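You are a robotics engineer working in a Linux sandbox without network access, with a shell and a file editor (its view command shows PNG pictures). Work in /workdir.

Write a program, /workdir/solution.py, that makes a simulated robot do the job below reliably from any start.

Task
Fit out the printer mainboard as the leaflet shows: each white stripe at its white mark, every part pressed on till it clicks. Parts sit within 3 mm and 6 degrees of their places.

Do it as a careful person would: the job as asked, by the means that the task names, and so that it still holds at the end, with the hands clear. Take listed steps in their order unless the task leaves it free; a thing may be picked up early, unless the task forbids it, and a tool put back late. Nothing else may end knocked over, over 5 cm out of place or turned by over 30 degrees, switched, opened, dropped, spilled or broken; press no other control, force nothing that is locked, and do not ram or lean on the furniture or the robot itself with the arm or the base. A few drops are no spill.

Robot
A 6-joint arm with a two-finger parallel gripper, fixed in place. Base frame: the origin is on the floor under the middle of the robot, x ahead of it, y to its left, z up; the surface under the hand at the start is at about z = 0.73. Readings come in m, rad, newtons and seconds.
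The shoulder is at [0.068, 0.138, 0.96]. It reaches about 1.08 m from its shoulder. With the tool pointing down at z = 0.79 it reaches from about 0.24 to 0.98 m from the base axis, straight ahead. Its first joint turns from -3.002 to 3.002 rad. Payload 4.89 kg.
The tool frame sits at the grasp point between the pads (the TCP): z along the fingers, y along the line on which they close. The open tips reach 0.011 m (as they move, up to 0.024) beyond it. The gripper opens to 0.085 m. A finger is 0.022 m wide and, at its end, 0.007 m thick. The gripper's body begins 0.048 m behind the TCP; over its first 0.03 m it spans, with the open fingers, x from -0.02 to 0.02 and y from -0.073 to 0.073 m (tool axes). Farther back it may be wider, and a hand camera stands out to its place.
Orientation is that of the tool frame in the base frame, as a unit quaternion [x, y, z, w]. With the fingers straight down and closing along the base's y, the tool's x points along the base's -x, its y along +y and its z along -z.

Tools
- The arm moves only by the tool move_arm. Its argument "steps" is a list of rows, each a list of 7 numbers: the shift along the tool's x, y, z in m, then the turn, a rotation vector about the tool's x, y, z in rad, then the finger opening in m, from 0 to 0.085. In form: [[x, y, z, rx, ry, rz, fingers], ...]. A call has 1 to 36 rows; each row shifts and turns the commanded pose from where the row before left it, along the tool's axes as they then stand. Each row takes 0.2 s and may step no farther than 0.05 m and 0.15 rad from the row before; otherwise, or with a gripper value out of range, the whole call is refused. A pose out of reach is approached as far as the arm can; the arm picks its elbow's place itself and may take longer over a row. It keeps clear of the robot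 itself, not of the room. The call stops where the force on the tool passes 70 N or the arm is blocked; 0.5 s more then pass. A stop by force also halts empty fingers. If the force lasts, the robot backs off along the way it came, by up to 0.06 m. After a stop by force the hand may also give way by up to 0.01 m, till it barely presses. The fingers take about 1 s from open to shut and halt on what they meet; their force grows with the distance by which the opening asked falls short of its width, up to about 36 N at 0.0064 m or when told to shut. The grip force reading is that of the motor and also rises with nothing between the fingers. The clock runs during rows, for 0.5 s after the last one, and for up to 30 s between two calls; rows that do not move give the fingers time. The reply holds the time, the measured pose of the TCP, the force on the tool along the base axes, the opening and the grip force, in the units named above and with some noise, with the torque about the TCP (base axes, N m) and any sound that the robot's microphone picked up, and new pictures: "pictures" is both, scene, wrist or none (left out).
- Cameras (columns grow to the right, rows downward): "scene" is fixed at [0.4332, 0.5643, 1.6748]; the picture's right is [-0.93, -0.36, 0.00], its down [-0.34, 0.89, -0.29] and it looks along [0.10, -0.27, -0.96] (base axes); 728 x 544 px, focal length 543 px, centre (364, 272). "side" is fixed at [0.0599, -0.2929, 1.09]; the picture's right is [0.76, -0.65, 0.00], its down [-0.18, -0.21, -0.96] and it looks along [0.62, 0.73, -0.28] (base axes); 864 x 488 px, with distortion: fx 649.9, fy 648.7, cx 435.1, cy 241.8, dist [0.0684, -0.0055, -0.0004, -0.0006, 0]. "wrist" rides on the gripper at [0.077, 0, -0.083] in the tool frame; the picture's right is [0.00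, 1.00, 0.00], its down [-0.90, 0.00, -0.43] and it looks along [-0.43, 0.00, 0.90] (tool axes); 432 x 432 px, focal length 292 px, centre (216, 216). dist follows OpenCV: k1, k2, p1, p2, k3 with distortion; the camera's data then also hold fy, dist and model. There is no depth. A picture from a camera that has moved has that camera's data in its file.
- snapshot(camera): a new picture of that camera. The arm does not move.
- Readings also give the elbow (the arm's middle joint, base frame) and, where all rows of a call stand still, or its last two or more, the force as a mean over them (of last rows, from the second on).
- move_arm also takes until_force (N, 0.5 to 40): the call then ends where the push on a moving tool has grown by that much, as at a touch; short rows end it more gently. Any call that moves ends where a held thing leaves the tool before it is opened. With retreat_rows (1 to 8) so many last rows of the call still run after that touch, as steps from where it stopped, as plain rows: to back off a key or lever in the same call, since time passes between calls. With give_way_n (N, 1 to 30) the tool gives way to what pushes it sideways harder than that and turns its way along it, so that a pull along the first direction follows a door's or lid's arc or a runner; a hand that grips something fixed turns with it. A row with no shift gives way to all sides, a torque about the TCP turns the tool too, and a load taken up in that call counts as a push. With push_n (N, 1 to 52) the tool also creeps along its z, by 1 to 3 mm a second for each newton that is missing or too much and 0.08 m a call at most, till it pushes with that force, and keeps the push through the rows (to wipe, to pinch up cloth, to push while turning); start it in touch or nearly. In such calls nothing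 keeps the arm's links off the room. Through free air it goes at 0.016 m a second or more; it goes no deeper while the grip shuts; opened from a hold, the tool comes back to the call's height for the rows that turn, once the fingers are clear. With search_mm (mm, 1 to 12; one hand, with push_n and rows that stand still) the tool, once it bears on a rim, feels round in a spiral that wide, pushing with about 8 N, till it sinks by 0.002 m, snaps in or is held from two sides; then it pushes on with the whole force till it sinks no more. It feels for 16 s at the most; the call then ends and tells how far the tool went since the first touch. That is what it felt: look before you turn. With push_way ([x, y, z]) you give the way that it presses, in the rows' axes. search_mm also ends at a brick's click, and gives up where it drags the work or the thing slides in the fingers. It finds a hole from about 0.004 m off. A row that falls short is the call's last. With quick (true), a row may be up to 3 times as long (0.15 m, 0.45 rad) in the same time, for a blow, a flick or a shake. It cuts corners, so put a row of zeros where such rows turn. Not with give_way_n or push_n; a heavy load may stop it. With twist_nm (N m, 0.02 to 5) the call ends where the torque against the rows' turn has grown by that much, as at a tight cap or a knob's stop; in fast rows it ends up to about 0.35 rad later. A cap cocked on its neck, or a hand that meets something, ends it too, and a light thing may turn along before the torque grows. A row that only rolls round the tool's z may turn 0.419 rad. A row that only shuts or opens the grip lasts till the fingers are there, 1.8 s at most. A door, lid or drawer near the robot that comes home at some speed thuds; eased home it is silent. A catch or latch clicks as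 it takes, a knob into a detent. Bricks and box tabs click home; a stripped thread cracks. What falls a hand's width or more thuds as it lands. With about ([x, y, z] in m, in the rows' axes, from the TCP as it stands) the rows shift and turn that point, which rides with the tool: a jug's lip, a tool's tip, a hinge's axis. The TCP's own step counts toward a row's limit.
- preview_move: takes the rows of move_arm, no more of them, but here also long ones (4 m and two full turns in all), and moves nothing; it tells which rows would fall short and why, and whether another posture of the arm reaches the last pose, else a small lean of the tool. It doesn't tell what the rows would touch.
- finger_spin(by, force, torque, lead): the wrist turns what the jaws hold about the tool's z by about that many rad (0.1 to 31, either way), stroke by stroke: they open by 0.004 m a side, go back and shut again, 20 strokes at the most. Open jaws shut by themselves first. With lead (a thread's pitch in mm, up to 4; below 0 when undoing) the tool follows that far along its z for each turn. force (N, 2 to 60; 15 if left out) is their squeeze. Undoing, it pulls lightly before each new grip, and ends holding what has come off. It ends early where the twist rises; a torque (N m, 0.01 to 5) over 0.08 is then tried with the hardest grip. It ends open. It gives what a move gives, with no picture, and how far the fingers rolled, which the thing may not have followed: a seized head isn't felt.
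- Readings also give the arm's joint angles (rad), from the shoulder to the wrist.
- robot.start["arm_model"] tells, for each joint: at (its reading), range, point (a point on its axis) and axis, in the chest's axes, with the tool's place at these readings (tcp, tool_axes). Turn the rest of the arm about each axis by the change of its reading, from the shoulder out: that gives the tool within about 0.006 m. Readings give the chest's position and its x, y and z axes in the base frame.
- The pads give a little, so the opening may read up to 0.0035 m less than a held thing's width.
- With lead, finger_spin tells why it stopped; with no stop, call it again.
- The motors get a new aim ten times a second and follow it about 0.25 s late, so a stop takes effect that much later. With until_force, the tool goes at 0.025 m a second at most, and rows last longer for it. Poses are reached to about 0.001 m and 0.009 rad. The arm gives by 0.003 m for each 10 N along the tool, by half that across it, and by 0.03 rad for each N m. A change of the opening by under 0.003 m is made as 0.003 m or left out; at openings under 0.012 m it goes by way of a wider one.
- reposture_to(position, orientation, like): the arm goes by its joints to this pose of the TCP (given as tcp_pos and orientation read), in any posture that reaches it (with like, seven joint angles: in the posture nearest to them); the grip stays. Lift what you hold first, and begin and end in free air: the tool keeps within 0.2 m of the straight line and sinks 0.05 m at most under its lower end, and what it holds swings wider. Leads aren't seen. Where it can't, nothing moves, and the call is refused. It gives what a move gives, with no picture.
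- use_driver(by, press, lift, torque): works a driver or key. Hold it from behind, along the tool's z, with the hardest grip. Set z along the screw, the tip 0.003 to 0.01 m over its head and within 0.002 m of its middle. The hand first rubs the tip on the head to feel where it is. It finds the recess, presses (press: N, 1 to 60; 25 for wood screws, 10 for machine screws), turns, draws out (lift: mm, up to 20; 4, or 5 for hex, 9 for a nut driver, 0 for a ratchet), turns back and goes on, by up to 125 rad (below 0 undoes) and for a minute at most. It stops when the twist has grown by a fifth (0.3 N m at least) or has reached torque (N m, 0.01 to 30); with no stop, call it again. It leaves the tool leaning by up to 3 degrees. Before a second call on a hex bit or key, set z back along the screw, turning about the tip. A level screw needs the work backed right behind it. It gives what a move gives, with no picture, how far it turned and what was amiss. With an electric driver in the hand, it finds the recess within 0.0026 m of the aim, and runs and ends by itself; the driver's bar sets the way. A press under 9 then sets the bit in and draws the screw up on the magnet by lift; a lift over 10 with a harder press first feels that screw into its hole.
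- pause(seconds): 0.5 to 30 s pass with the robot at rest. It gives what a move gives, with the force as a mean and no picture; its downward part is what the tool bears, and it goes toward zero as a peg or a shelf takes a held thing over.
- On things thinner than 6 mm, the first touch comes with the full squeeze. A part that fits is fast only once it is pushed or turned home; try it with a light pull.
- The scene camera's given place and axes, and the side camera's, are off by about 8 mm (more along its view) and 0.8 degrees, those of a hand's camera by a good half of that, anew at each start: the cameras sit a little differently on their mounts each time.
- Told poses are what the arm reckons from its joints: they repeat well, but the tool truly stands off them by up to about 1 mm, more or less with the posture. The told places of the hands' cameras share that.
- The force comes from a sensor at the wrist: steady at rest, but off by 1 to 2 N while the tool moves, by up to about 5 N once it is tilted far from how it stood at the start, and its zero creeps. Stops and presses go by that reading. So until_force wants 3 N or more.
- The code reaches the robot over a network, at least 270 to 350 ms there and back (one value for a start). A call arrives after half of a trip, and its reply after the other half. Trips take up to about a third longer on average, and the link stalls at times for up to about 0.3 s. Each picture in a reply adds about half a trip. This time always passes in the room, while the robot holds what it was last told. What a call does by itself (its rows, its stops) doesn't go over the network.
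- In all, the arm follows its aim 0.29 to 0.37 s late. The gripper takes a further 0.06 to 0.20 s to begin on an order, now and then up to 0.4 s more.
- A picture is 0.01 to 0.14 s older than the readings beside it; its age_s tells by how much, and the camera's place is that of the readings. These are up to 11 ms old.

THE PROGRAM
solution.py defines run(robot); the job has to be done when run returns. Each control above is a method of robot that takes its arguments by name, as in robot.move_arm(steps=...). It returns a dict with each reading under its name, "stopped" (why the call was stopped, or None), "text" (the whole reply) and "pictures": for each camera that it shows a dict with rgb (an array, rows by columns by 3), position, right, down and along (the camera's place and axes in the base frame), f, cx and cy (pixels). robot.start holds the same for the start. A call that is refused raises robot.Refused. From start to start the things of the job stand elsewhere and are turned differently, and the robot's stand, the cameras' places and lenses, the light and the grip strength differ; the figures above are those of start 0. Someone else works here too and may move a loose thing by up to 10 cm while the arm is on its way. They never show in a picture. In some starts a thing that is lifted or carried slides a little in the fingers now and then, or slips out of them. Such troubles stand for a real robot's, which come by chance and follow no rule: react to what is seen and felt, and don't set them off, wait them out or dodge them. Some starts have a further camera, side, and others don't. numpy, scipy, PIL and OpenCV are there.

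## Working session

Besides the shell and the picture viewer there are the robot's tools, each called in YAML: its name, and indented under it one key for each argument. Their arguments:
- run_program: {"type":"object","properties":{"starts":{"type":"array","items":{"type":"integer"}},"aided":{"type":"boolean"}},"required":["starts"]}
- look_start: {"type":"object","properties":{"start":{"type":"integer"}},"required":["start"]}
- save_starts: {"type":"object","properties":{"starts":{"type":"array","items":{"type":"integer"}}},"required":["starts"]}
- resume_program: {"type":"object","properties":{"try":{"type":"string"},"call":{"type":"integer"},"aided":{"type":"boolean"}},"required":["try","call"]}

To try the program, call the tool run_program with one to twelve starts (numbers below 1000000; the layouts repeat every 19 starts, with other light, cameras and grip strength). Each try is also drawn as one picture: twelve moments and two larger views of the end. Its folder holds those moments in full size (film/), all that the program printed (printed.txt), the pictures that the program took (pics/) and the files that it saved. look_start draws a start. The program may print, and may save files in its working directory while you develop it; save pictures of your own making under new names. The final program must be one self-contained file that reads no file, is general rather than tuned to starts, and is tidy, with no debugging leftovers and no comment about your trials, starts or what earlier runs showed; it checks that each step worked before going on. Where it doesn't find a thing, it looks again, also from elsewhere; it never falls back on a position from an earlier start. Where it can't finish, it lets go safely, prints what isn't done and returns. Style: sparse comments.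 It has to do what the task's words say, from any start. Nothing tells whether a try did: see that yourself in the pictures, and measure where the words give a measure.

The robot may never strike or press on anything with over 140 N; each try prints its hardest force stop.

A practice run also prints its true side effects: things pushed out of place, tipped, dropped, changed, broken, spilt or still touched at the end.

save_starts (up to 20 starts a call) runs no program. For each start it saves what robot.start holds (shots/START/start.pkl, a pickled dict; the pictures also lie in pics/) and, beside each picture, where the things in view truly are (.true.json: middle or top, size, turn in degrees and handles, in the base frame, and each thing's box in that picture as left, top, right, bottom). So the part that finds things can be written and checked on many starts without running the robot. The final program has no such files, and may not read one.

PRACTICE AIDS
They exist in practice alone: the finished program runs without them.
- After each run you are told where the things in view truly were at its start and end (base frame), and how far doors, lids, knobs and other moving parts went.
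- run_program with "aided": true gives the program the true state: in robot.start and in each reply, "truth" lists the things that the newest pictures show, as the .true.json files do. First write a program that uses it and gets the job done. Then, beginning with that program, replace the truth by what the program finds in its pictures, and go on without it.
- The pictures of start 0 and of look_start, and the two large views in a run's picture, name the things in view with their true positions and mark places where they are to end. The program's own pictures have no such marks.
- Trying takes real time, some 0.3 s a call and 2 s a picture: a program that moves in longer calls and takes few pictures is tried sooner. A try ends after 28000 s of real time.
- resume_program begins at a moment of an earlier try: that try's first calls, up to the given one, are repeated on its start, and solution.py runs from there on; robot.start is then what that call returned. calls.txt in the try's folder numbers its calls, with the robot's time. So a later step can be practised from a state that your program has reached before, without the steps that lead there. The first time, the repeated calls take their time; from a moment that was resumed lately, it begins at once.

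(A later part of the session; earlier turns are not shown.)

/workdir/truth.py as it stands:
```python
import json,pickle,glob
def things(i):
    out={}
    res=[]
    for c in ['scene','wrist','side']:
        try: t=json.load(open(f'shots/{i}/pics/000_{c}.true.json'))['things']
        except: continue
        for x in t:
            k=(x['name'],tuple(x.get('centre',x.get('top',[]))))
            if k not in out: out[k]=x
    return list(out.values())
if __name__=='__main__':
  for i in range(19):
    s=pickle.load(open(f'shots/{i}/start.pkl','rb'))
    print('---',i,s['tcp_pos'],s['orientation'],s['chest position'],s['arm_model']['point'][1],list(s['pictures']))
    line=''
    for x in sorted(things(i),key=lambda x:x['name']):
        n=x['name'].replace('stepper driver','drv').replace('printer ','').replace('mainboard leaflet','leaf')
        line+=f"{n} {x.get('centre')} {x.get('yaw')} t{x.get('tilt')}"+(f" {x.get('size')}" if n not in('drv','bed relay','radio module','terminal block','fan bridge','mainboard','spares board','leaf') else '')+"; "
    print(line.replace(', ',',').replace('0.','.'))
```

```bash
cd /workdir; sed -i "s/.replace('0.','.')//" truth.py; cat > base.py <<'E'
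import numpy as np, cv2, pickle, json
from scipy.spatial.transform import Rotation as Rot
def pose(r): return np.array(r['tcp_pos']), Rot.from_quat(r['orientation']).as_matrix()
def Rz(a): return Rot.from_euler('z',a).as_matrix()
DOWN=np.diag([-1.,1,-1])
class Arm:
    def __init__(s,robot):
        s.robot=robot; s.r=robot.start; s.p,s.R=pose(s.r); s.w=0.085
    def go(s,p,R=None,w=None,step=0.045,rstep=0.14,hold=0,**kw):
        R=s.R if R is None else R; p=np.array(p,float)
        if w is not None: s.w=w
        rv=Rot.from_matrix(s.R.T@R).as_rotvec()
        n=max(1,int(np.ceil(max(np.linalg.norm(p-s.p)/step,np.linalg.norm(rv)/rstep))))
        rows=[];Rc=s.R
        for i in range(n):
            rows.append([*(Rc.T@(p-s.p)/n),*(rv/n),s.w]); Rc=Rc@Rot.from_rotvec(rv/n).as_matrix()
        rows+=[[0]*6+[s.w]]*hold
        rows=[[float(x) for x in r] for r in rows]
        while len(rows)>36:
            s.robot.move_arm(steps=rows[:36]); rows=rows[36:]
        s.r=s.robot.move_arm(steps=rows,**kw)
        s.p,s.R=p,R
        if s.r['stopped']: s.p,s.R=pose(s.r)
        return s.r
E
cat base.py > solution.py; cat >> solution.py <<'E'
CAM=np.array([0.077,0,-0.083]); AL=np.array([-0.43,0,0.903])
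def run(robot):
    a=Arm(robot)
    print(robot.start.get('truth'))
    log=[]
    def look(target,dist,R,name):
        c=np.array(target)-dist*(R@AL)
        r=a.go(c-R@CAM,R,hold=2,pictures='wrist')
        print(name,r['text'])
        log.append((name,r))
    # leaflet: normal direction
    yaw=np.radians(-13)
    Rl=Rz(yaw)@Rot.from_euler('y',-np.radians(20)).as_matrix()@DOWN
    c=np.array([0.927,0.212,0.863]); ey=Rz(yaw)@np.array([0,1,0]); up=Rz(yaw)@np.array([0.6,0,0.8])
    a.go([0.6,0.2,1.05])
    look(c,0.33,Rl,'leaf')
    for u in (0.05,-0.07):
        for y in (0.13,0,-0.13):
            look(c+ey*y+up*u,0.19,Rl,'leaf')
    a.go([0.62,0.28,0.95],DOWN)
    look([0.613,0.28,0.745],0.22,DOWN,'board')
    look([0.613,0.33,0.745],0.15,DOWN,'board')
    look([0.613,0.23,0.745],0.15,DOWN,'board')
    for t in ([.729,.28,.759],[.728,.42,.75],[.711,.47,.747],[.708,.534,.747],[.614,.552,.747],[.54,.583,.741],[.586,.495,.748]):
        look(t,0.16,DOWN,'part')
    a.go(a.p+[0,0,0.05])
    look([.552,.018,.746],0.21,DOWN,'part')
    look([.552,.018,.746],0.16,DOWN,'part')
    pickle.dump(log,open('log.pkl','wb'))
E
```

```text
(no output)
```

run_program:
  starts: [0]
  aided: true

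```text
start 0: the program ran to its end; ended at 49 s after 22 calls; force stops 0; side effects: none; picture: runs/002_start0/film.png
truly, at the start (base frame, m): stepper driver middle [0.708, 0.534, 0.747], turned -78.0 degrees; stepper driver middle [0.711, 0.47, 0.747], turned 38.0 degrees; stepper driver middle [0.614, 0.552, 0.747], turned 96.0 degrees; stepper driver middle [0.54, 0.583, 0.741], turned 100.0 degrees; terminal block middle [0.586, 0.495, 0.748], turned 71.0 degrees; bed relay middle [0.728, 0.42, 0.75], turned -76.0 degrees; radio module middle [0.552, 0.018, 0.746], turned -94.0 degrees; fan bridge middle [0.729, 0.28, 0.759], turned -90.0 degrees; printer mainboard middle [0.613, 0.28, 0.747], turned -90.0 degrees; printer spares board middle [0.635, 0.28, 0.737], turned -90.0 degrees; yellow bench cloth middle [0.706, -0.183, 0.749], its own corners [[0.642, -0.116, 0.739], [0.691, -0.187, 0.73], [0.679, -0.229, 0.742], [0.76, -0.112, 0.731]], 25% lying open; mainboard leaflet middle [0.927, 0.212, 0.863], turned -103.0 degrees
truly, at the end (base frame, m): stepper driver middle [0.708, 0.534, 0.747], turned -78.0 degrees; stepper driver middle [0.711, 0.47, 0.747], turned 38.0 degrees; stepper driver middle [0.614, 0.552, 0.747], turned 96.0 degrees; stepper driver middle [0.54, 0.583, 0.741], turned 100.0 degrees; terminal block middle [0.586, 0.495, 0.748], turned 71.0 degrees; bed relay middle [0.728, 0.42, 0.75], turned -76.0 degrees; radio module middle [0.552, 0.018, 0.746], turned -94.0 degrees; fan bridge middle [0.729, 0.28, 0.759], turned -90.0 degrees; yellow bench cloth middle [0.706, -0.183, 0.749], its own corners [[0.642, -0.116, 0.739], [0.691, -0.187, 0.73], [0.679, -0.229, 0.742], [0.76, -0.112, 0.731]],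 25% lying open; printer mainboard middle [0.613, 0.28, 0.747], turned -90.0 degrees; printer spares board middle [0.635, 0.28, 0.737], turned -90.0 degrees; mainboard leaflet middle [0.927, 0.212, 0.863], turned -103.0 degrees
truly, parts that move: bend tester crank turns from 0 (shut) to 360 (open) degrees: 0 at the start, 0 to 0 on the way, 0 at the end
ow a turn about the tool's z of: [2.443, -3.491]
chest position: [-0.0, 0.0001, 0.96]
chest axes: [[1.0, 0.0, 0.0], [0.0, 1.0, 0.0], [0.0, 0.0, 1.0]]
part time_s: 37.8
tcp_pos: [0.6218, 0.5524, 0.8089]
orientation: [0.001, 1.0, -0.001, 0.001]
force: [0.2, 0.2, -0.3]
mean force: [-0.45, -0.02, -0.04]
moment: [-0.01, 0.02, 0.02]
gripper_width: 0.0851
finger_force: 0.1
joint angles: [0.607, 0.881, 0.0, 1.164, 2.046, 1.573, 0.609]
elbow: [0.3249, 0.193, 1.2301]
joints allow a turn about the tool's z of: [2.443, -3.665]
chest position: [-0.0, 0.0001, 0.96]
chest axes: [[1.0, 0.0, 0.0], [0.0, 1.0, 0.0], [0.0, 0.0, 1.0]]
part time_s: 39.8
tcp_pos: [0.5479, 0.5834, 0.8029]
orientation: [0.001, 1.0, -0.001, 0.001]
force: [0.3, 0.4, -0.4]
mean force: [-0.3, 0.63, -0.13]
moment: [-0.02, 0.07, 0.0]
gripper_width: 0.0851
finger_force: 0.1
joint angles: [0.698, 0.829, 0.0, 1.285, 2.114, 1.573, 0.7]
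elbow: [0.295, 0.2071, 1.247]
joints allow a turn about the tool's z of: [2.269, -3.665]
chest position: [-0.0, 0.0001, 0.96]
chest axes: [[1.0, 0.0, 0.0], [0.0, 1.0, 0.0], [0.0, 0.0, 1.0]]
part time_s: 41.9
tcp_pos: [0.5934, 0.4959, 0.8095]
orientation: [0.001, 1.0, -0.001, 0.0]
force: [-0.5, 1.0, 0.1]
mean force: [-0.37, 0.41, 0.32]
moment: [-0.13, -0.04, 0.03]
gripper_width: 0.0851
finger_force: 0.0
joint angles: [0.564, 0.752, 0.0, 1.41, 2.162, 1.573, 0.567]
elbow: [0.3021, 0.1611, 1.2699]
joints allow a turn about the tool's z of: [2.443, -3.491]
chest position: [-0.0, 0.0001, 0.96]
chest axes: [[1.0, 0.0, 0.0], [0.0, 1.0, 0.0], [0.0, 0.0, 1.0]]
part time_s: 47.2
tcp_pos: [0.5385, 0.018, 0.8526]
orientation: [0.001, 1.0, -0.002, 0.0]
force: [-0.4, 0.3, 0.5]
mean force: [-0.13, -0.55, 0.07]
moment: [-0.04, -0.03, 0.01]
gripper_width: 0.0851
finger_force: 0.1
joint angles: [-0.244, 0.206, 0.0, 2.166, 2.374, 1.573, -0.243]
elbow: [0.146, -0.0142, 1.3759]
joints allow a turn about the tool's z of: [3.316, -2.793]
chest position: [-0.0, 0.0001, 0.96]
chest axes: [[1.0, 0.0, 0.0], [0.0, 1.0, 0.0], [0.0, 0.0, 1.0]]
part time_s: 49.1
tcp_pos: [0.5595, 0.0187, 0.8075]
orientation: [0.001, 1.0, -0.002, 0.0]
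force: [-0.1, 0.3, 0.4]
mean force: [0.37, 0.28, 0.25]
moment: [-0.04, -0.01, 0.01]
gripper_width: 0.0851
finger_force: 0.1
joint angles: [-0.232, 0.342, 0.0, 2.143, 2.487, 1.573, -0.23]
elbow: [0.2001, -0.0261, 1.3599]
joints allow a turn about the tool's z of: [3.142, -2.793]
chest position: [-0.0, 0.0001, 0.96]
chest axes: [[1.0, 0.0, 0.0], [0.0, 1.0, 0.0], [0.0, 0.0, 1.0]]
```

```bash
cd /workdir; ls runs/002_start0 runs/002_start0/pics runs/002_start0/film; cat runs/002_start0/calls.txt | head -5; cat > mont.py <<'E'
import sys,cv2,numpy as np
def mont(files,out,cols=3,s=1.0,crop=None):
    ims=[cv2.imread(f) if isinstance(f,str) else f for f in files]
    if crop: ims=[i[crop[1]:crop[3],crop[0]:crop[2]] for i in ims]
    ims=[cv2.resize(i,None,fx=s,fy=s,interpolation=cv2.INTER_CUBIC) for i in ims]
    h=max(i.shape[0] for i in ims);w=max(i.shape[1] for i in ims)
    rows=(len(ims)+cols-1)//cols
    M=np.zeros((rows*h,cols*w,3),np.uint8)
    for k,i in enumerate(ims): M[k//cols*h:k//cols*h+i.shape[0],k%cols*w:k%cols*w+i.shape[1]]=i
    cv2.imwrite(out,M)
if __name__=='__main__':
    mont(sys.argv[4:],sys.argv[1],int(sys.argv[2]),float(sys.argv[3]))
E
python3 - <<'E'
import pickle,cv2,numpy as np
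from mont import mont
L=pickle.load(open('runs/002_start0/log.pkl','rb'))
ims=[r['pictures']['wrist']['rgb'][::-1,::-1,::-1].copy() for n,r in L]
mont(ims[1:7],'v/a.png',3,1.5)
mont(ims[7:11],'v/b.png',2,2)
mont(ims[11:17]+ims[18:19],'v/c.png',4,4,crop=(156,156,276,276))
E
```

```text
runs/002_start0:
calls.txt
film
film.png
log.pkl
pics
printed.txt
solution.py

runs/002_start0/film:
00_0s.png
01_6s.png
02_6s.png
03_14s.png
04_21s.png
05_27s.png
06_27s.png
07_34s.png
08_40s.png
09_47s.png
10_47s.png
11_49s.png

runs/002_start0/pics:
000_scene.json
000_scene.png
000_side.json
000_side.png
000_wrist.json
000_wrist.png
002_wrist.json
002_wrist.png
003_wrist.json
003_wrist.png
005_wrist.json
005_wrist.png
006_wrist.json
006_wrist.png
007_wrist.json
007_wrist.png
009_wrist.json
009_wrist.png
010_wrist.json
010_wrist.png
013_wrist.json
013_wrist.png
014_wrist.json
014_wrist.png
015_wrist.json
015_wrist.png
017_wrist.json
017_wrist.png
018_wrist.json
018_wrist.png
019_wrist.json
019_wrist.png
021_wrist.json
021_wrist.png
022_wrist.json
022_wrist.png
023_wrist.json
023_wrist.png
025_wrist.json
025_wrist.png
027_wrist.json
027_wrist.png
029_wrist.json
029_wrist.png
1 1.5 s move_arm
2 3.9 s move_arm
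3 6.5 s move_arm
4 8.7 s move_arm
5 10.8 s move_arm
```

View /workdir/v/a.png

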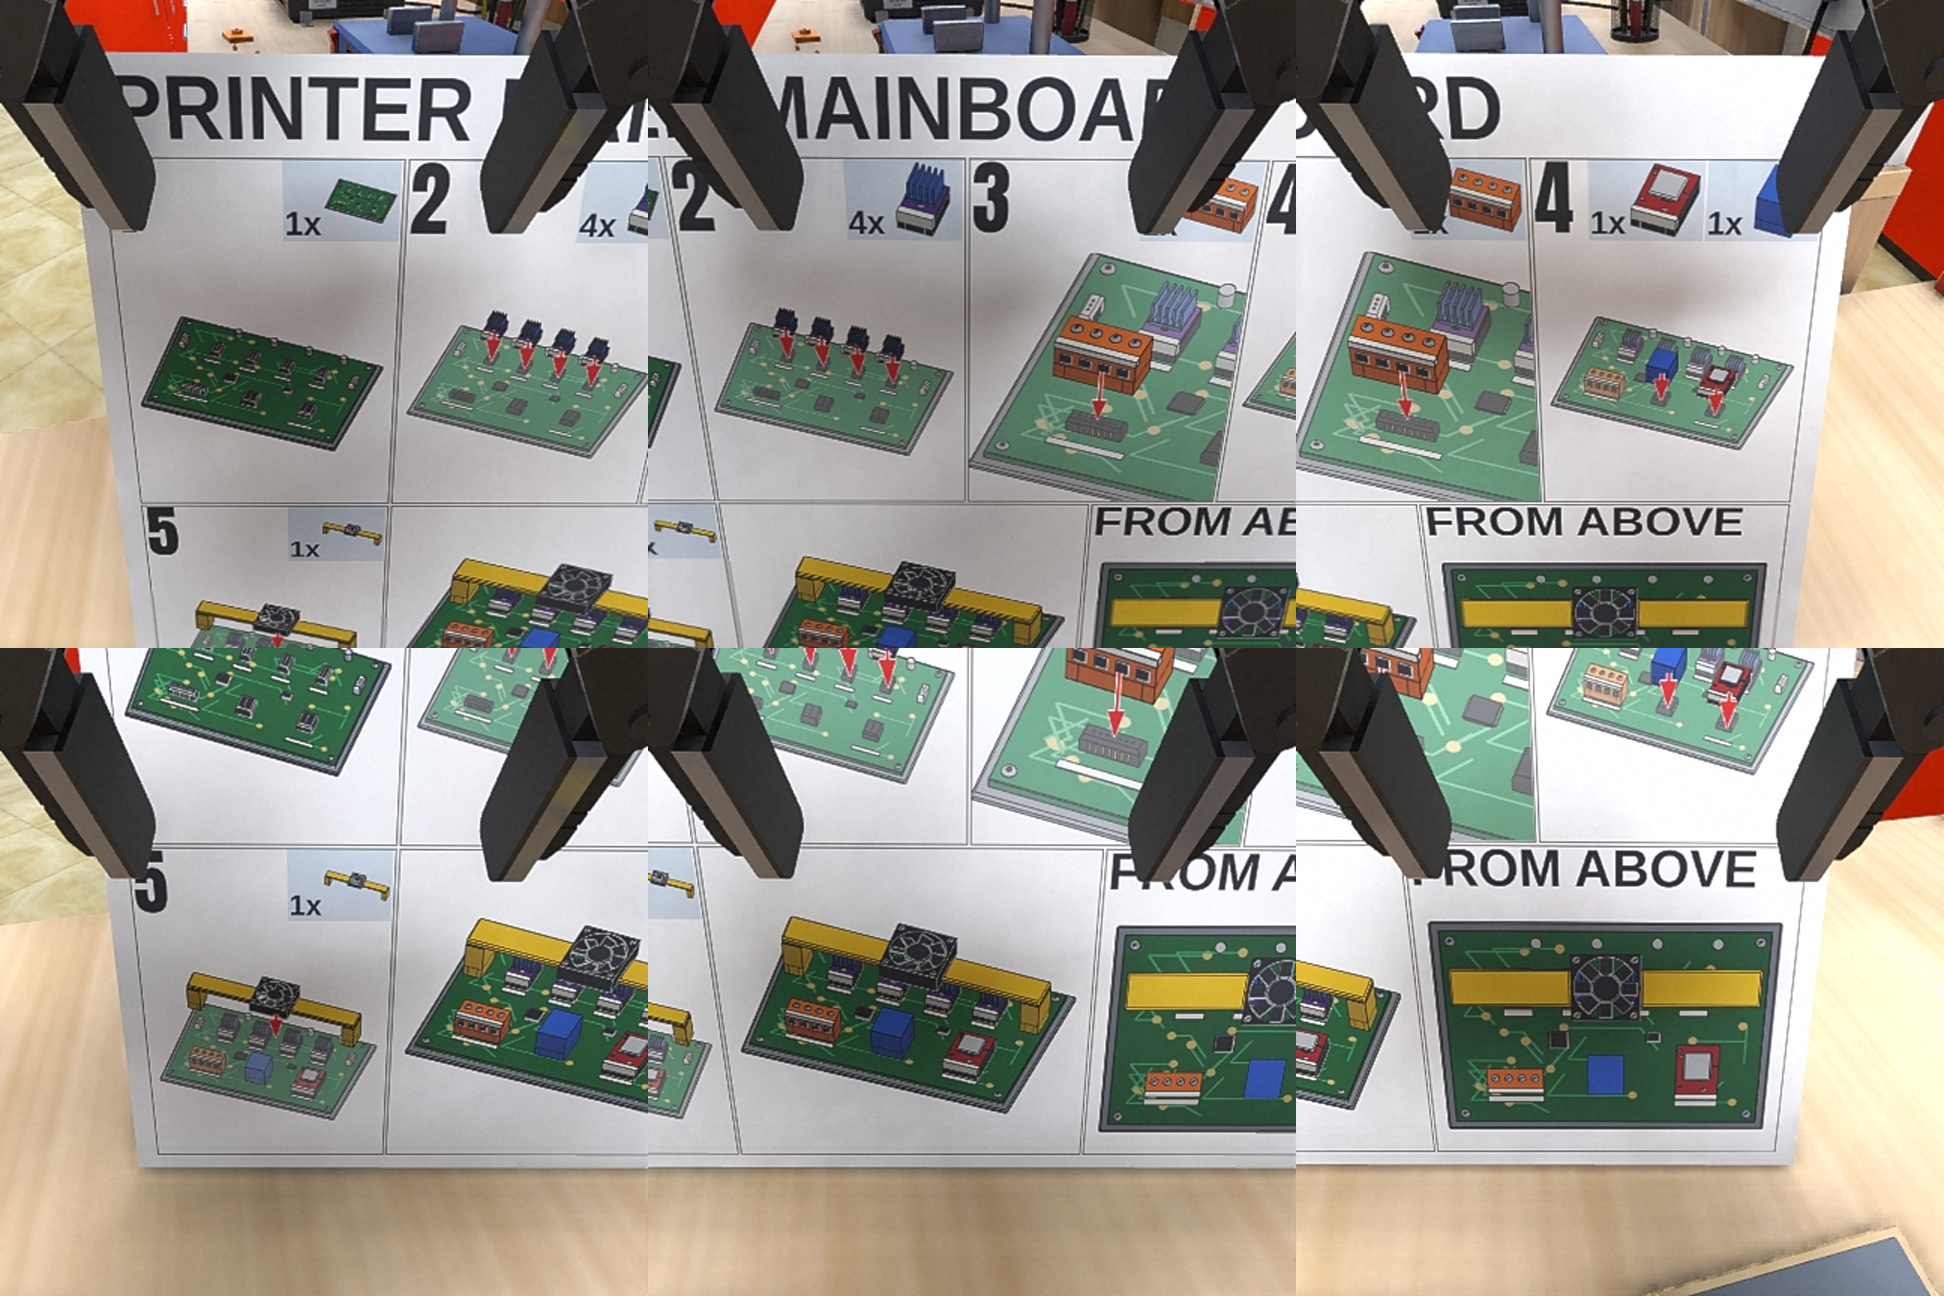

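View /workdir/v/b.png

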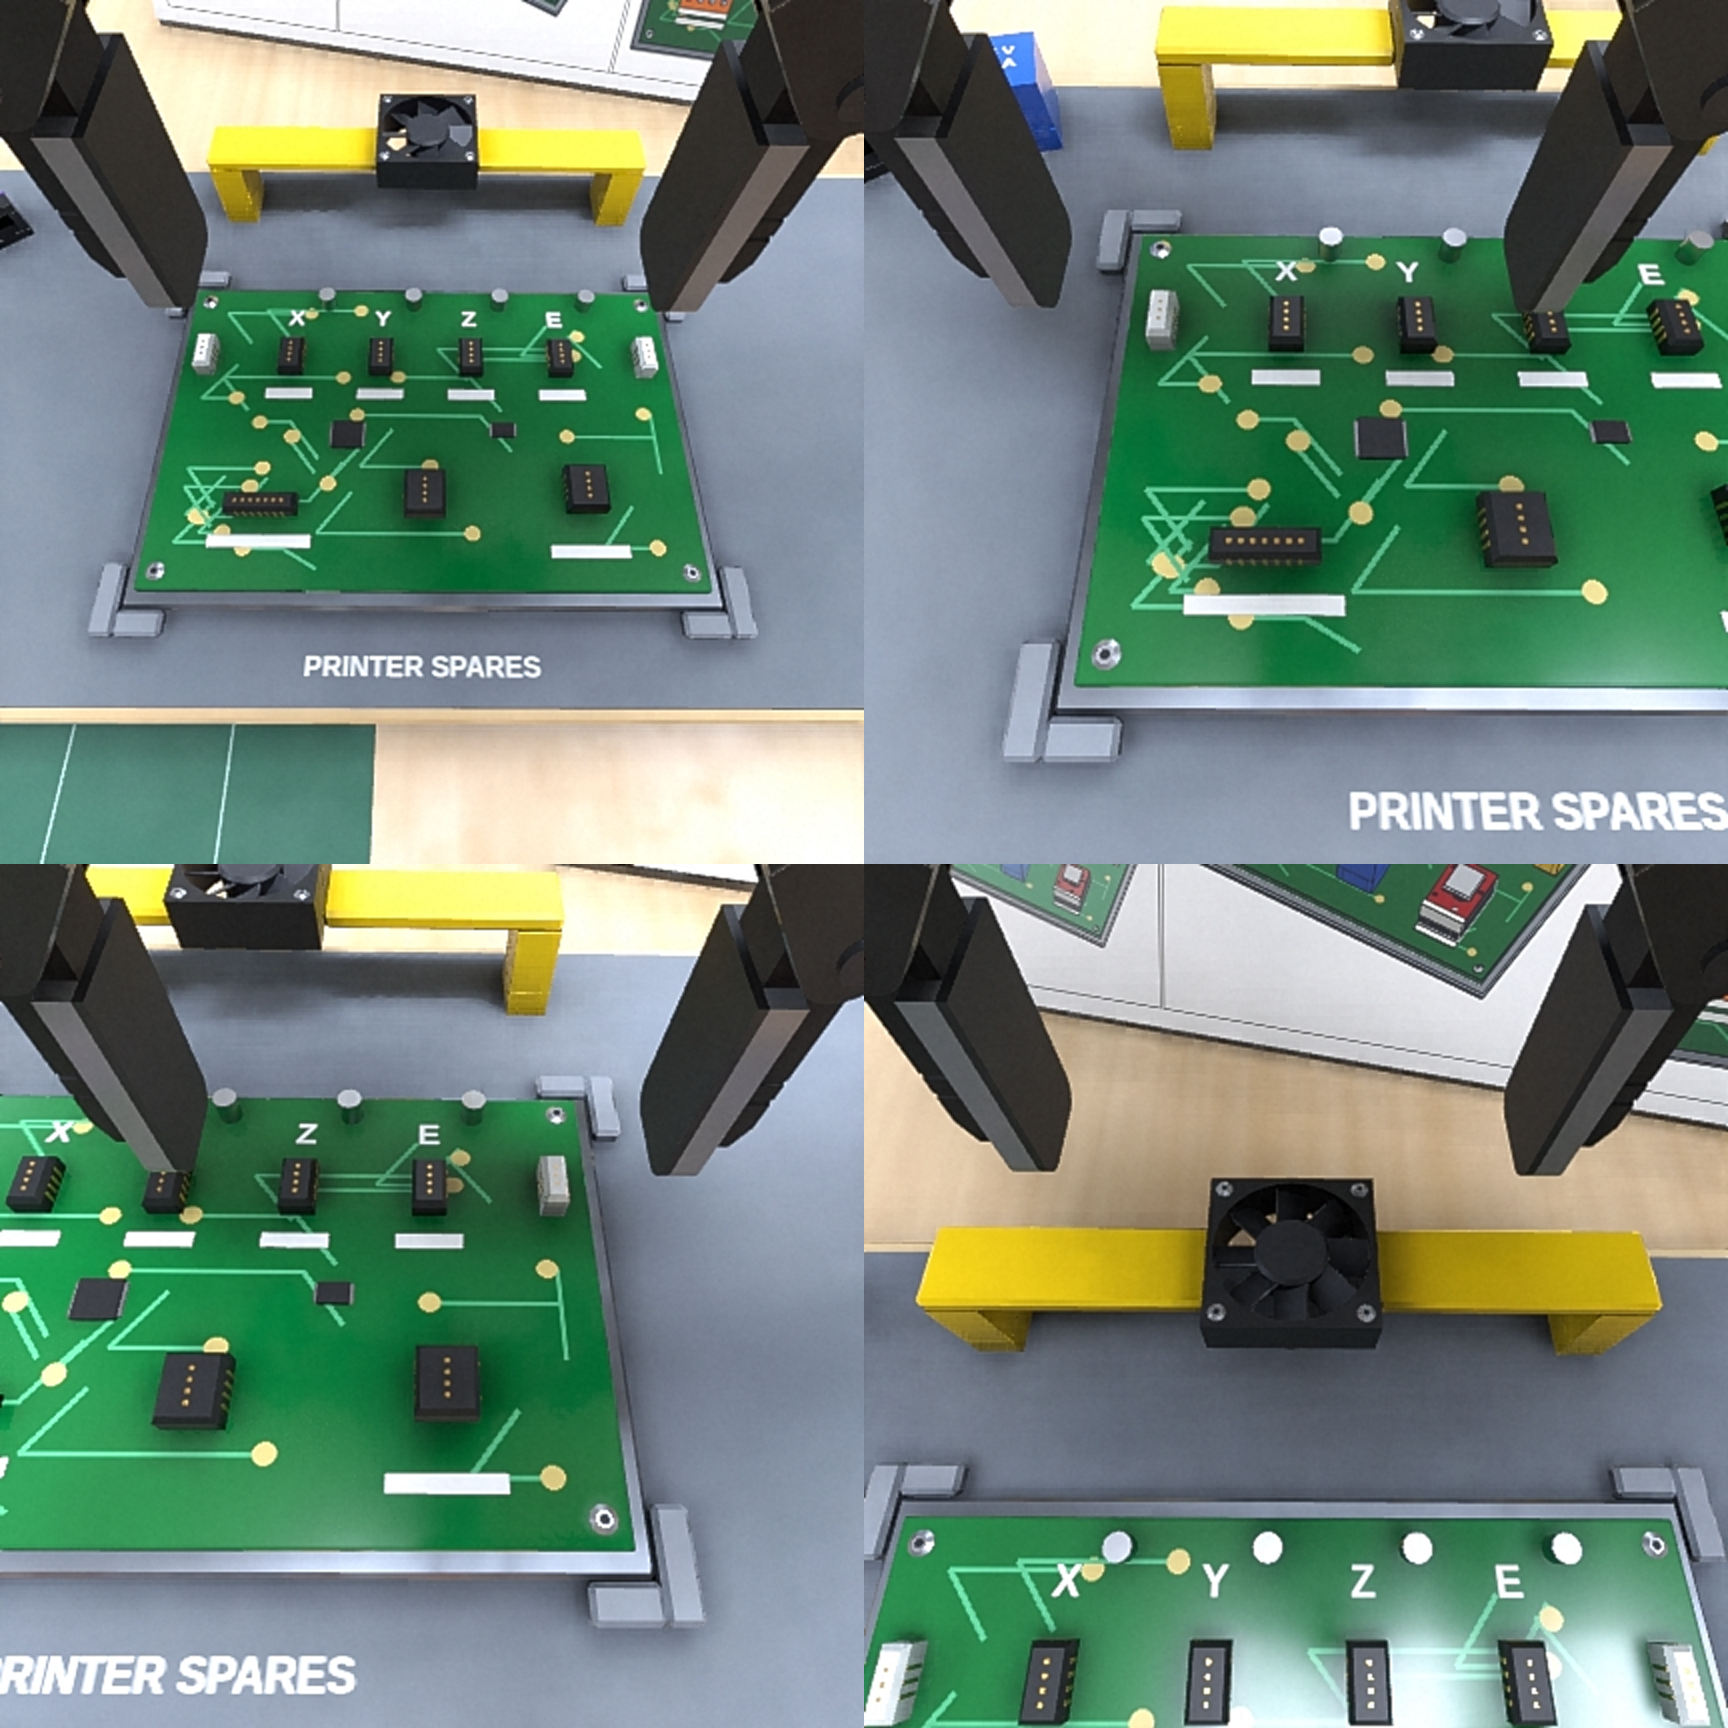

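View /workdir/v/c.png

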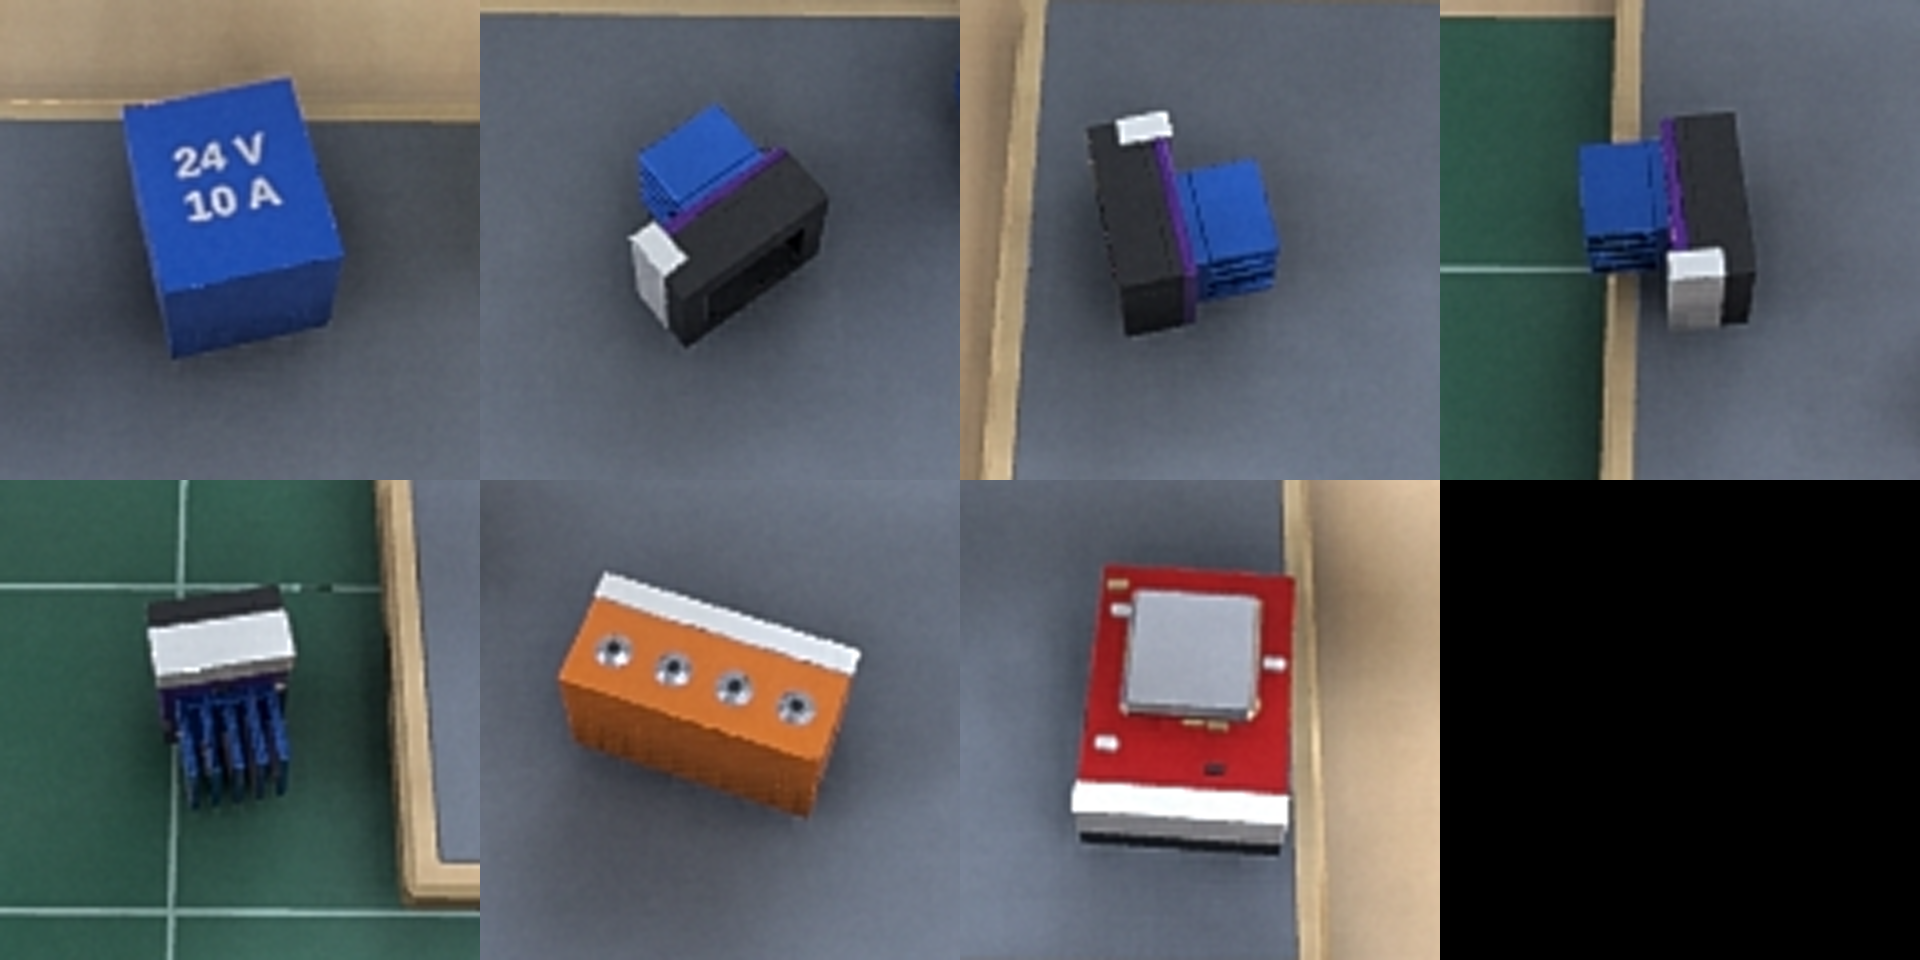

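View /workdir/runs/002_start0/film.png

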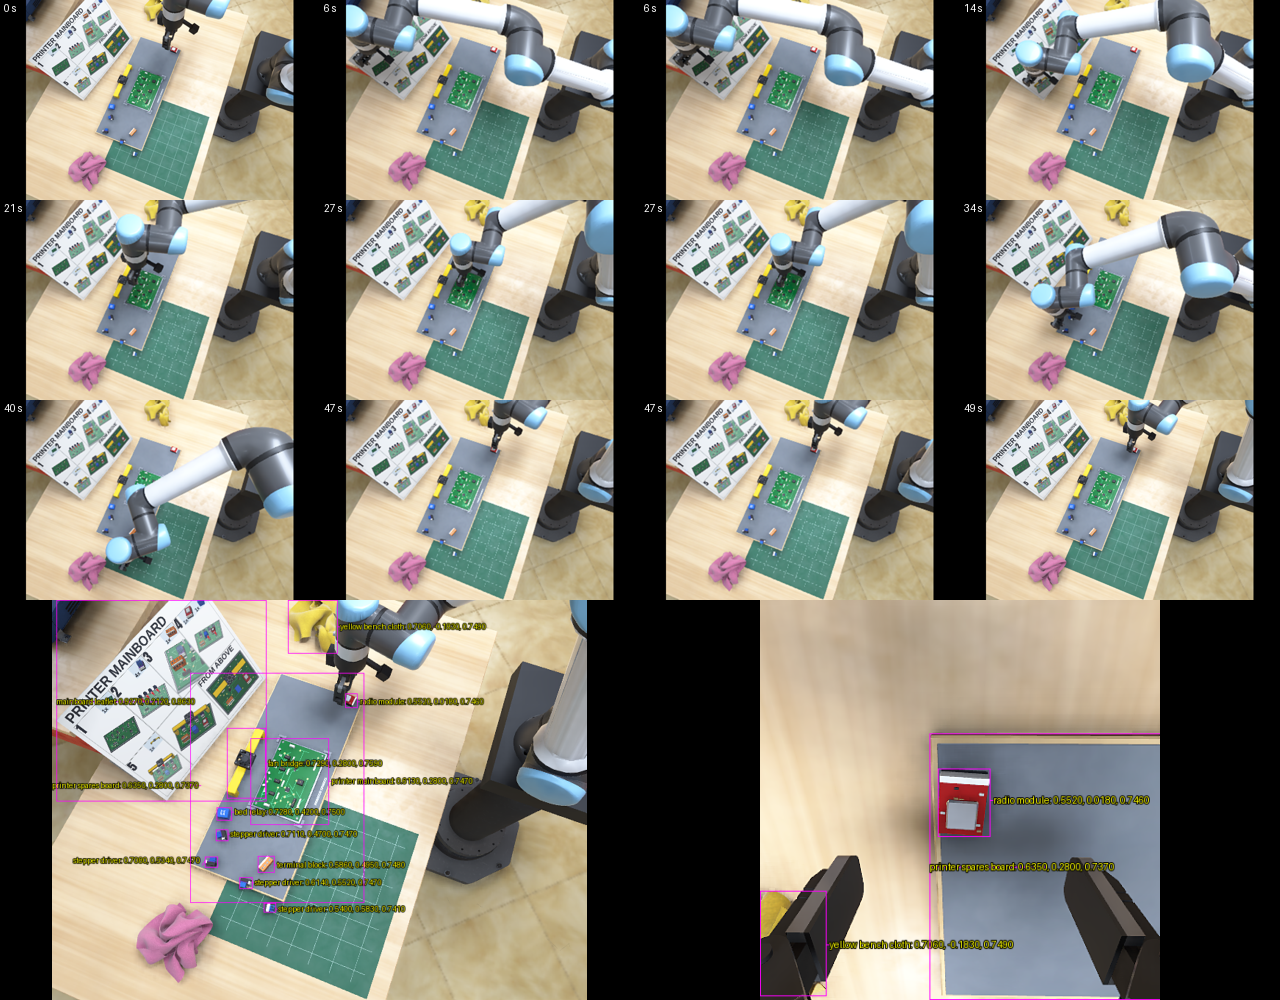

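```bash
cd /workdir; python3 - <<'E'
import pickle,cv2,numpy as np
from base import *
from mont import mont
np.set_printoptions(precision=4,suppress=True,linewidth=200)
for i in range(19):
    s=pickle.load(open(f'shots/{i}/start.pkl','rb'))
    p,R=pose(s); w=s['pictures']['wrist']; sc=s['pictures']['scene']
    print(i,R.T@(w['position']-p),R.T@w['along'],R.T@w['right'],w['f'],w['cx'],w.get('dist'),w['rgb'].shape,'|',sc['position'],sc['f'],sc.get('dist'),s['joint angles'][5:])
mont([f'shots/{i}/pics/000_wrist.png' for i in range(1,19)],'v/a.png',6,0.6)
mont([f'shots/{i}/pics/000_side.png' for i in (1,5,7,13)],'v/b.png',2,0.9)
E
```

```text
0 [ 0.0763 -0.0004 -0.083 ] [-0.4287 -0.0017  0.9034] [-0.0014  1.      0.0012] 291.9 216.0 None (432, 432, 3) | [0.4332 0.5643 1.6748] 543.2 None [1.573, -0.054]
1 [ 0.077   0.0007 -0.0825] [-0.431  -0.002   0.9023] [0.0015 1.     0.003 ] 291.9 216.0 None (432, 432, 3) | [0.386  0.167  1.6957] 653.0 None [1.569, 0.387]
2 [ 0.0775  0.     -0.0826] [-0.4307  0.0003  0.9025] [-0.0001  1.     -0.0003] 291.9 216.0 None (432, 432, 3) | [0.3743 0.4483 1.7778] 626.0 None [1.571, -0.264]
3 [ 0.077   0.0006 -0.0828] [-0.429  -0.0012  0.9033] [-0.0023  1.      0.0003] 291.9 216.0 None (432, 432, 3) | [0.2766 0.2765 1.7344] 717.3 None [1.571, 0.99]
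4 [ 0.077  -0.0007 -0.0826] [-0.4311 -0.0009  0.9023] [0.0002 1.     0.0011] 291.9 216.0 None (432, 432, 3) | [0.4953 0.3582 1.7254] 578.3 None [1.571, -0.117]
5 [ 0.0768 -0.0006 -0.0826] [-0.4291 -0.0005  0.9032] [-0.0018  1.     -0.0003] 291.9 216.0 None (432, 432, 3) | [0.67   0.377  1.7555] 727.0 None [1.571, 0.466]
6 [ 0.0764  0.0006 -0.0827] [-0.4302 -0.0009  0.9028] [-0.0003  1.      0.0008] 291.9 216.0 None (432, 432, 3) | [0.4374 0.0645 1.7197] 606.9 None [1.571, -0.394]
7 [ 0.0761 -0.0003 -0.0824] [-0.4303 -0.      0.9027] [0.0008 1.     0.0004] 291.9 216.0 None (432, 432, 3) | [0.3822 0.4259 1.6987] 493.2 None [1.567, 0.529]
8 [ 0.0765 -0.0007 -0.0826] [-0.4308 -0.0012  0.9025] [0.0005 1.     0.0016] 291.9 216.0 None (432, 432, 3) | [0.3461 0.2523 1.809 ] 739.7 None [1.571, 1.127]
9 [ 0.0764 -0.0004 -0.083 ] [-0.4312 -0.0006  0.9023] [0.0002 1.     0.0007] 291.9 216.0 None (432, 432, 3) | [0.4329 0.6395 1.6758] 564.1 None [1.571, 0.367]
10 [ 0.0791 -0.     -0.081 ] [-0.4298 -0.0014  0.9029] [-0.0011  1.      0.0011] 291.9 216.0 None (432, 432, 3) | [0.295  0.0905 1.7404] 747.3 None [1.571, 0.611]
11 [ 0.0775  0.0005 -0.0825] [-0.4319  0.0004  0.9019] [0.0011 1.     0.    ] 291.9 216.0 None (432, 432, 3) | [0.3845 0.3919 1.7319] 597.6 None [1.571, -0.162]
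12 [ 0.0765 -0.0004 -0.0826] [-0.4303  0.0007  0.9027] [0.0016 1.     0.0001] 291.9 216.0 None (432, 432, 3) | [0.2983 0.2986 1.7427] 567.9 None [1.571, -0.429]
13 [ 0.077  -0.0008 -0.0825] [-0.4315 -0.0002  0.9021] [-0.0008  1.     -0.0002] 291.9 216.0 None (432, 432, 3) | [0.4941 0.5737 1.6893] 695.2 None [1.573, 0.443]
14 [ 0.0776 -0.0006 -0.0825] [-0.4301 -0.0003  0.9027] [0.0001 1.     0.0004] 291.9 216.0 None (432, 432, 3) | [0.3742 0.1622 1.7139] 663.6 None [1.571, -0.387]
15 [ 0.0765 -0.0003 -0.0827] [-0.4298 -0.001   0.903 ] [-0.0015  1.      0.0003] 291.9 216.0 None (432, 432, 3) | [0.1662 0.1313 1.7498] 676.0 None [1.571, 1.136]
16 [ 0.0768 -0.0004 -0.0825] [-0.4317  0.0002  0.902 ] [0.0018 1.     0.0007] 291.9 216.0 None (432, 432, 3) | [0.3666 0.1521 1.7124] 670.1 None [1.571, 0.426]
17 [ 0.0766 -0.0005 -0.0827] [-0.4288 -0.0017  0.9034] [-0.0001  1.      0.0019] 291.9 216.0 None (432, 432, 3) | [0.4238 0.6136 1.6581] 573.0 None [1.571, 0.51]
18 [ 0.0763  0.0003 -0.0827] [-0.432   0.0008  0.9018] [ 0.0011  1.     -0.0004] 291.9 216.0 None (432, 432, 3) | [0.3245 0.4835 1.7123] 558.5 None [1.571, 0.716]
```

View /workdir/v/a.png

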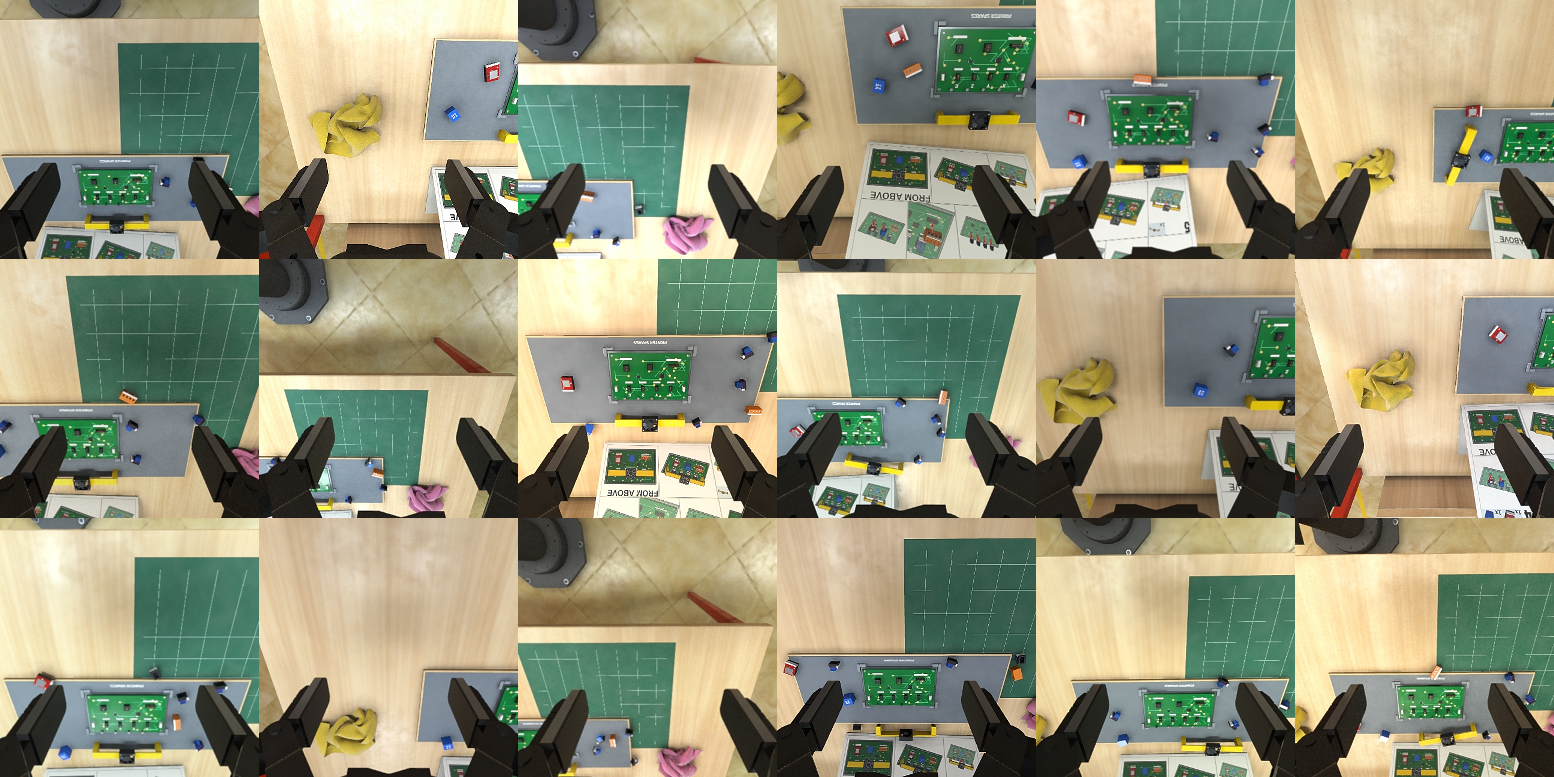

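View /workdir/v/b.png

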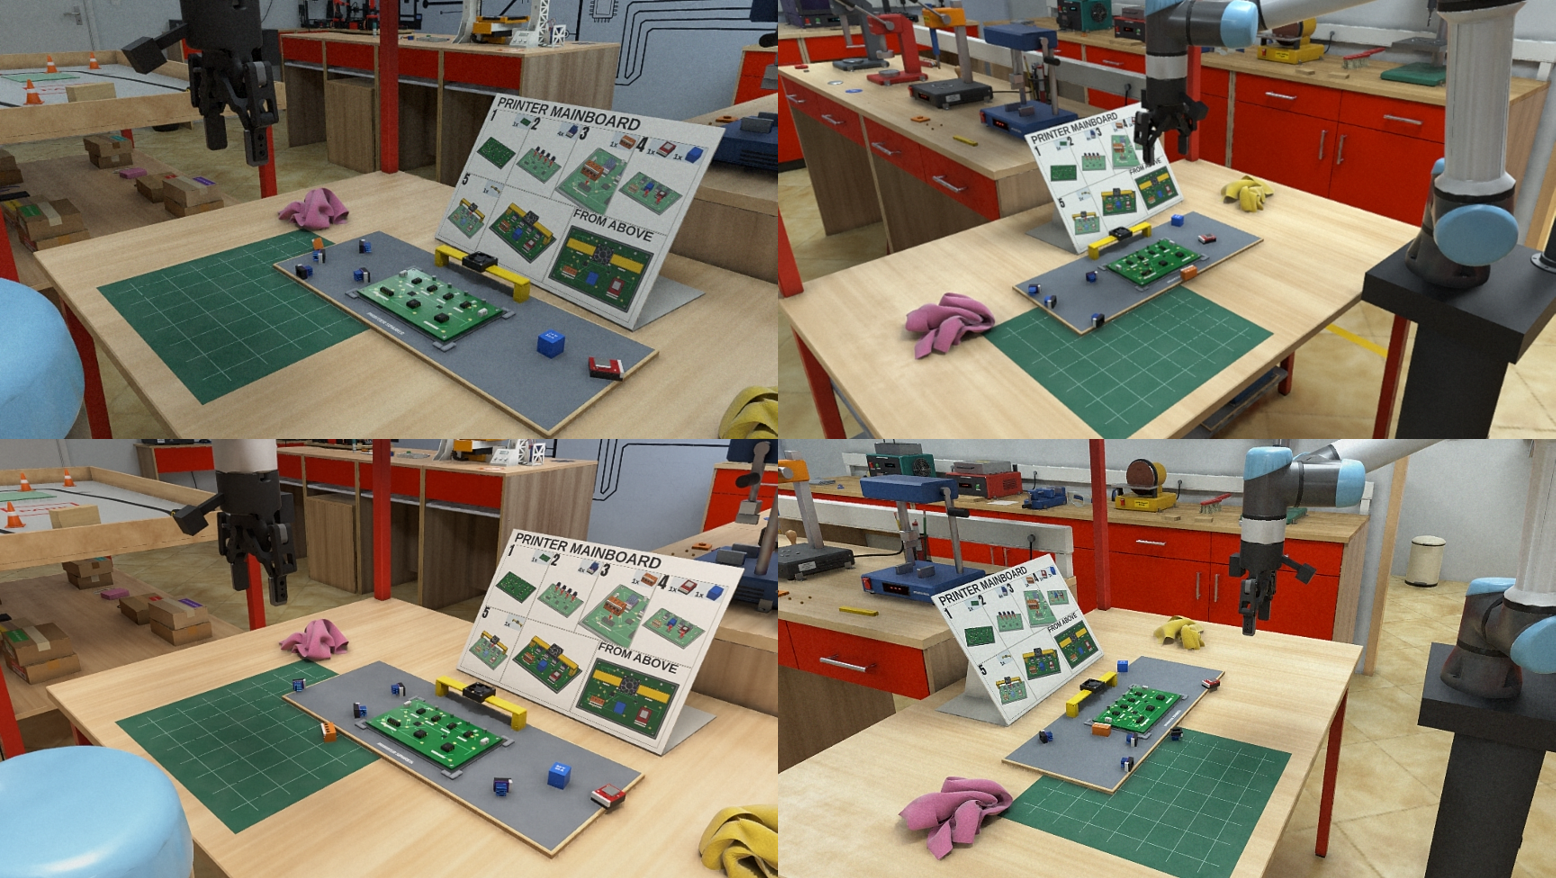

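```bash
cd /workdir; cat base.py > solution.py; cat >> solution.py <<'E'
CAM=np.array([0.077,0,-0.083]); AL=np.array([-0.43,0,0.903])
def Ry(a): return Rot.from_euler('y',a).as_matrix()
def run(robot):
    a=Arm(robot)
    log=[]
    def look(target,dist,yaw,tilt,name):
        R=Rz(np.radians(yaw))@Ry(np.radians(tilt))@DOWN
        c=np.array(target)-dist*(R@AL)
        r=a.go(c-R@CAM,R,hold=3,pictures='wrist')
        if r['stopped']: print(name,r['text'])
        log.append((name,r))
    B=[0.613,0.28,0.745]
    a.go([0.6,0.25,0.95])
    for yaw,tilt,d in ((0,0,0.22),(0,25,0.2),(0,-20,0.2),(-80,0,0.24),(-80,-20,0.2),(-140,0,0.24),(-80,25,0.24),(0,0,0.3),(90,0,0.24),(90,-20,0.2),(170,0,0.22),(90,25,0.24)):
        look(B,d,yaw,tilt,'board')
    for t in ([0.64,0.33,0.745],[0.64,0.23,0.745],[0.585,0.33,0.745],[0.585,0.23,0.745]):
        look(t,0.15,0,25,'boardc')
    for t in ([0.64,0.33,0.745],[0.64,0.23,0.745],[0.585,0.33,0.745],[0.585,0.23,0.745]):
        look(t,0.15,0,-25,'boardc')
    for t in ([.729,.28,.759],[.729,.35,.759],[.729,.21,.759]):
        look(t,0.16,0,-20,'bridge')
        look(t,0.16,0,10,'bridge')
        look(t,0.18,80,0,'bridge')
    for n,t in (('relay',[.728,.42,.75]),('drv',[.711,.47,.747]),('drv',[.614,.552,.747]),('drv',[.54,.583,.741]),('term',[.586,.495,.748]),('radio',[.552,.018,.746])):
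        a.go(a.p+[0,0,0.06]); a.go([t[0],t[1],a.p[2]],DOWN)
        for yaw,tilt in ((-100,-15),(0,-15),(0,20),(90,-15),(160,0)):
            if n=='radio' and yaw==160: yaw=140
            look(t,0.145 if n!='relay' else 0.16,yaw,tilt,n)
    a.go(a.p+[0,0,0.06]); 
    r=a.go([0.62,0.08,0.80],DOWN,w=0.0,hold=6,pictures='wrist'); log.append(('closed',r))
    r=a.go([0.62,0.08,0.77],hold=3); print(r['text'])
    r=a.go([0.62,0.08,0.755],step=0.001,until_force=4); print(r['text'])
    r=robot.pause(seconds=0.5); print(r['text'])
    a.go([0.62,0.08,0.85])
    for w in (0.025,0.04):
        r=a.go([0.45,0.0,0.90],DOWN,w=w,hold=6,pictures='wrist'); log.append(('open',r))
        log.append(('side',robot.snapshot(camera='side')))
    r=a.go([0.35,0.0,0.90],Rz(-0.7)@DOWN,hold=3); log.append(('side',robot.snapshot(camera='side')))
    r=a.go([0.35,0.0,0.90],Rz(0.87)@DOWN,hold=3); log.append(('side',robot.snapshot(camera='side')))
    pickle.dump(log,open('log.pkl','wb'))
E
```

```text
(no output)
```

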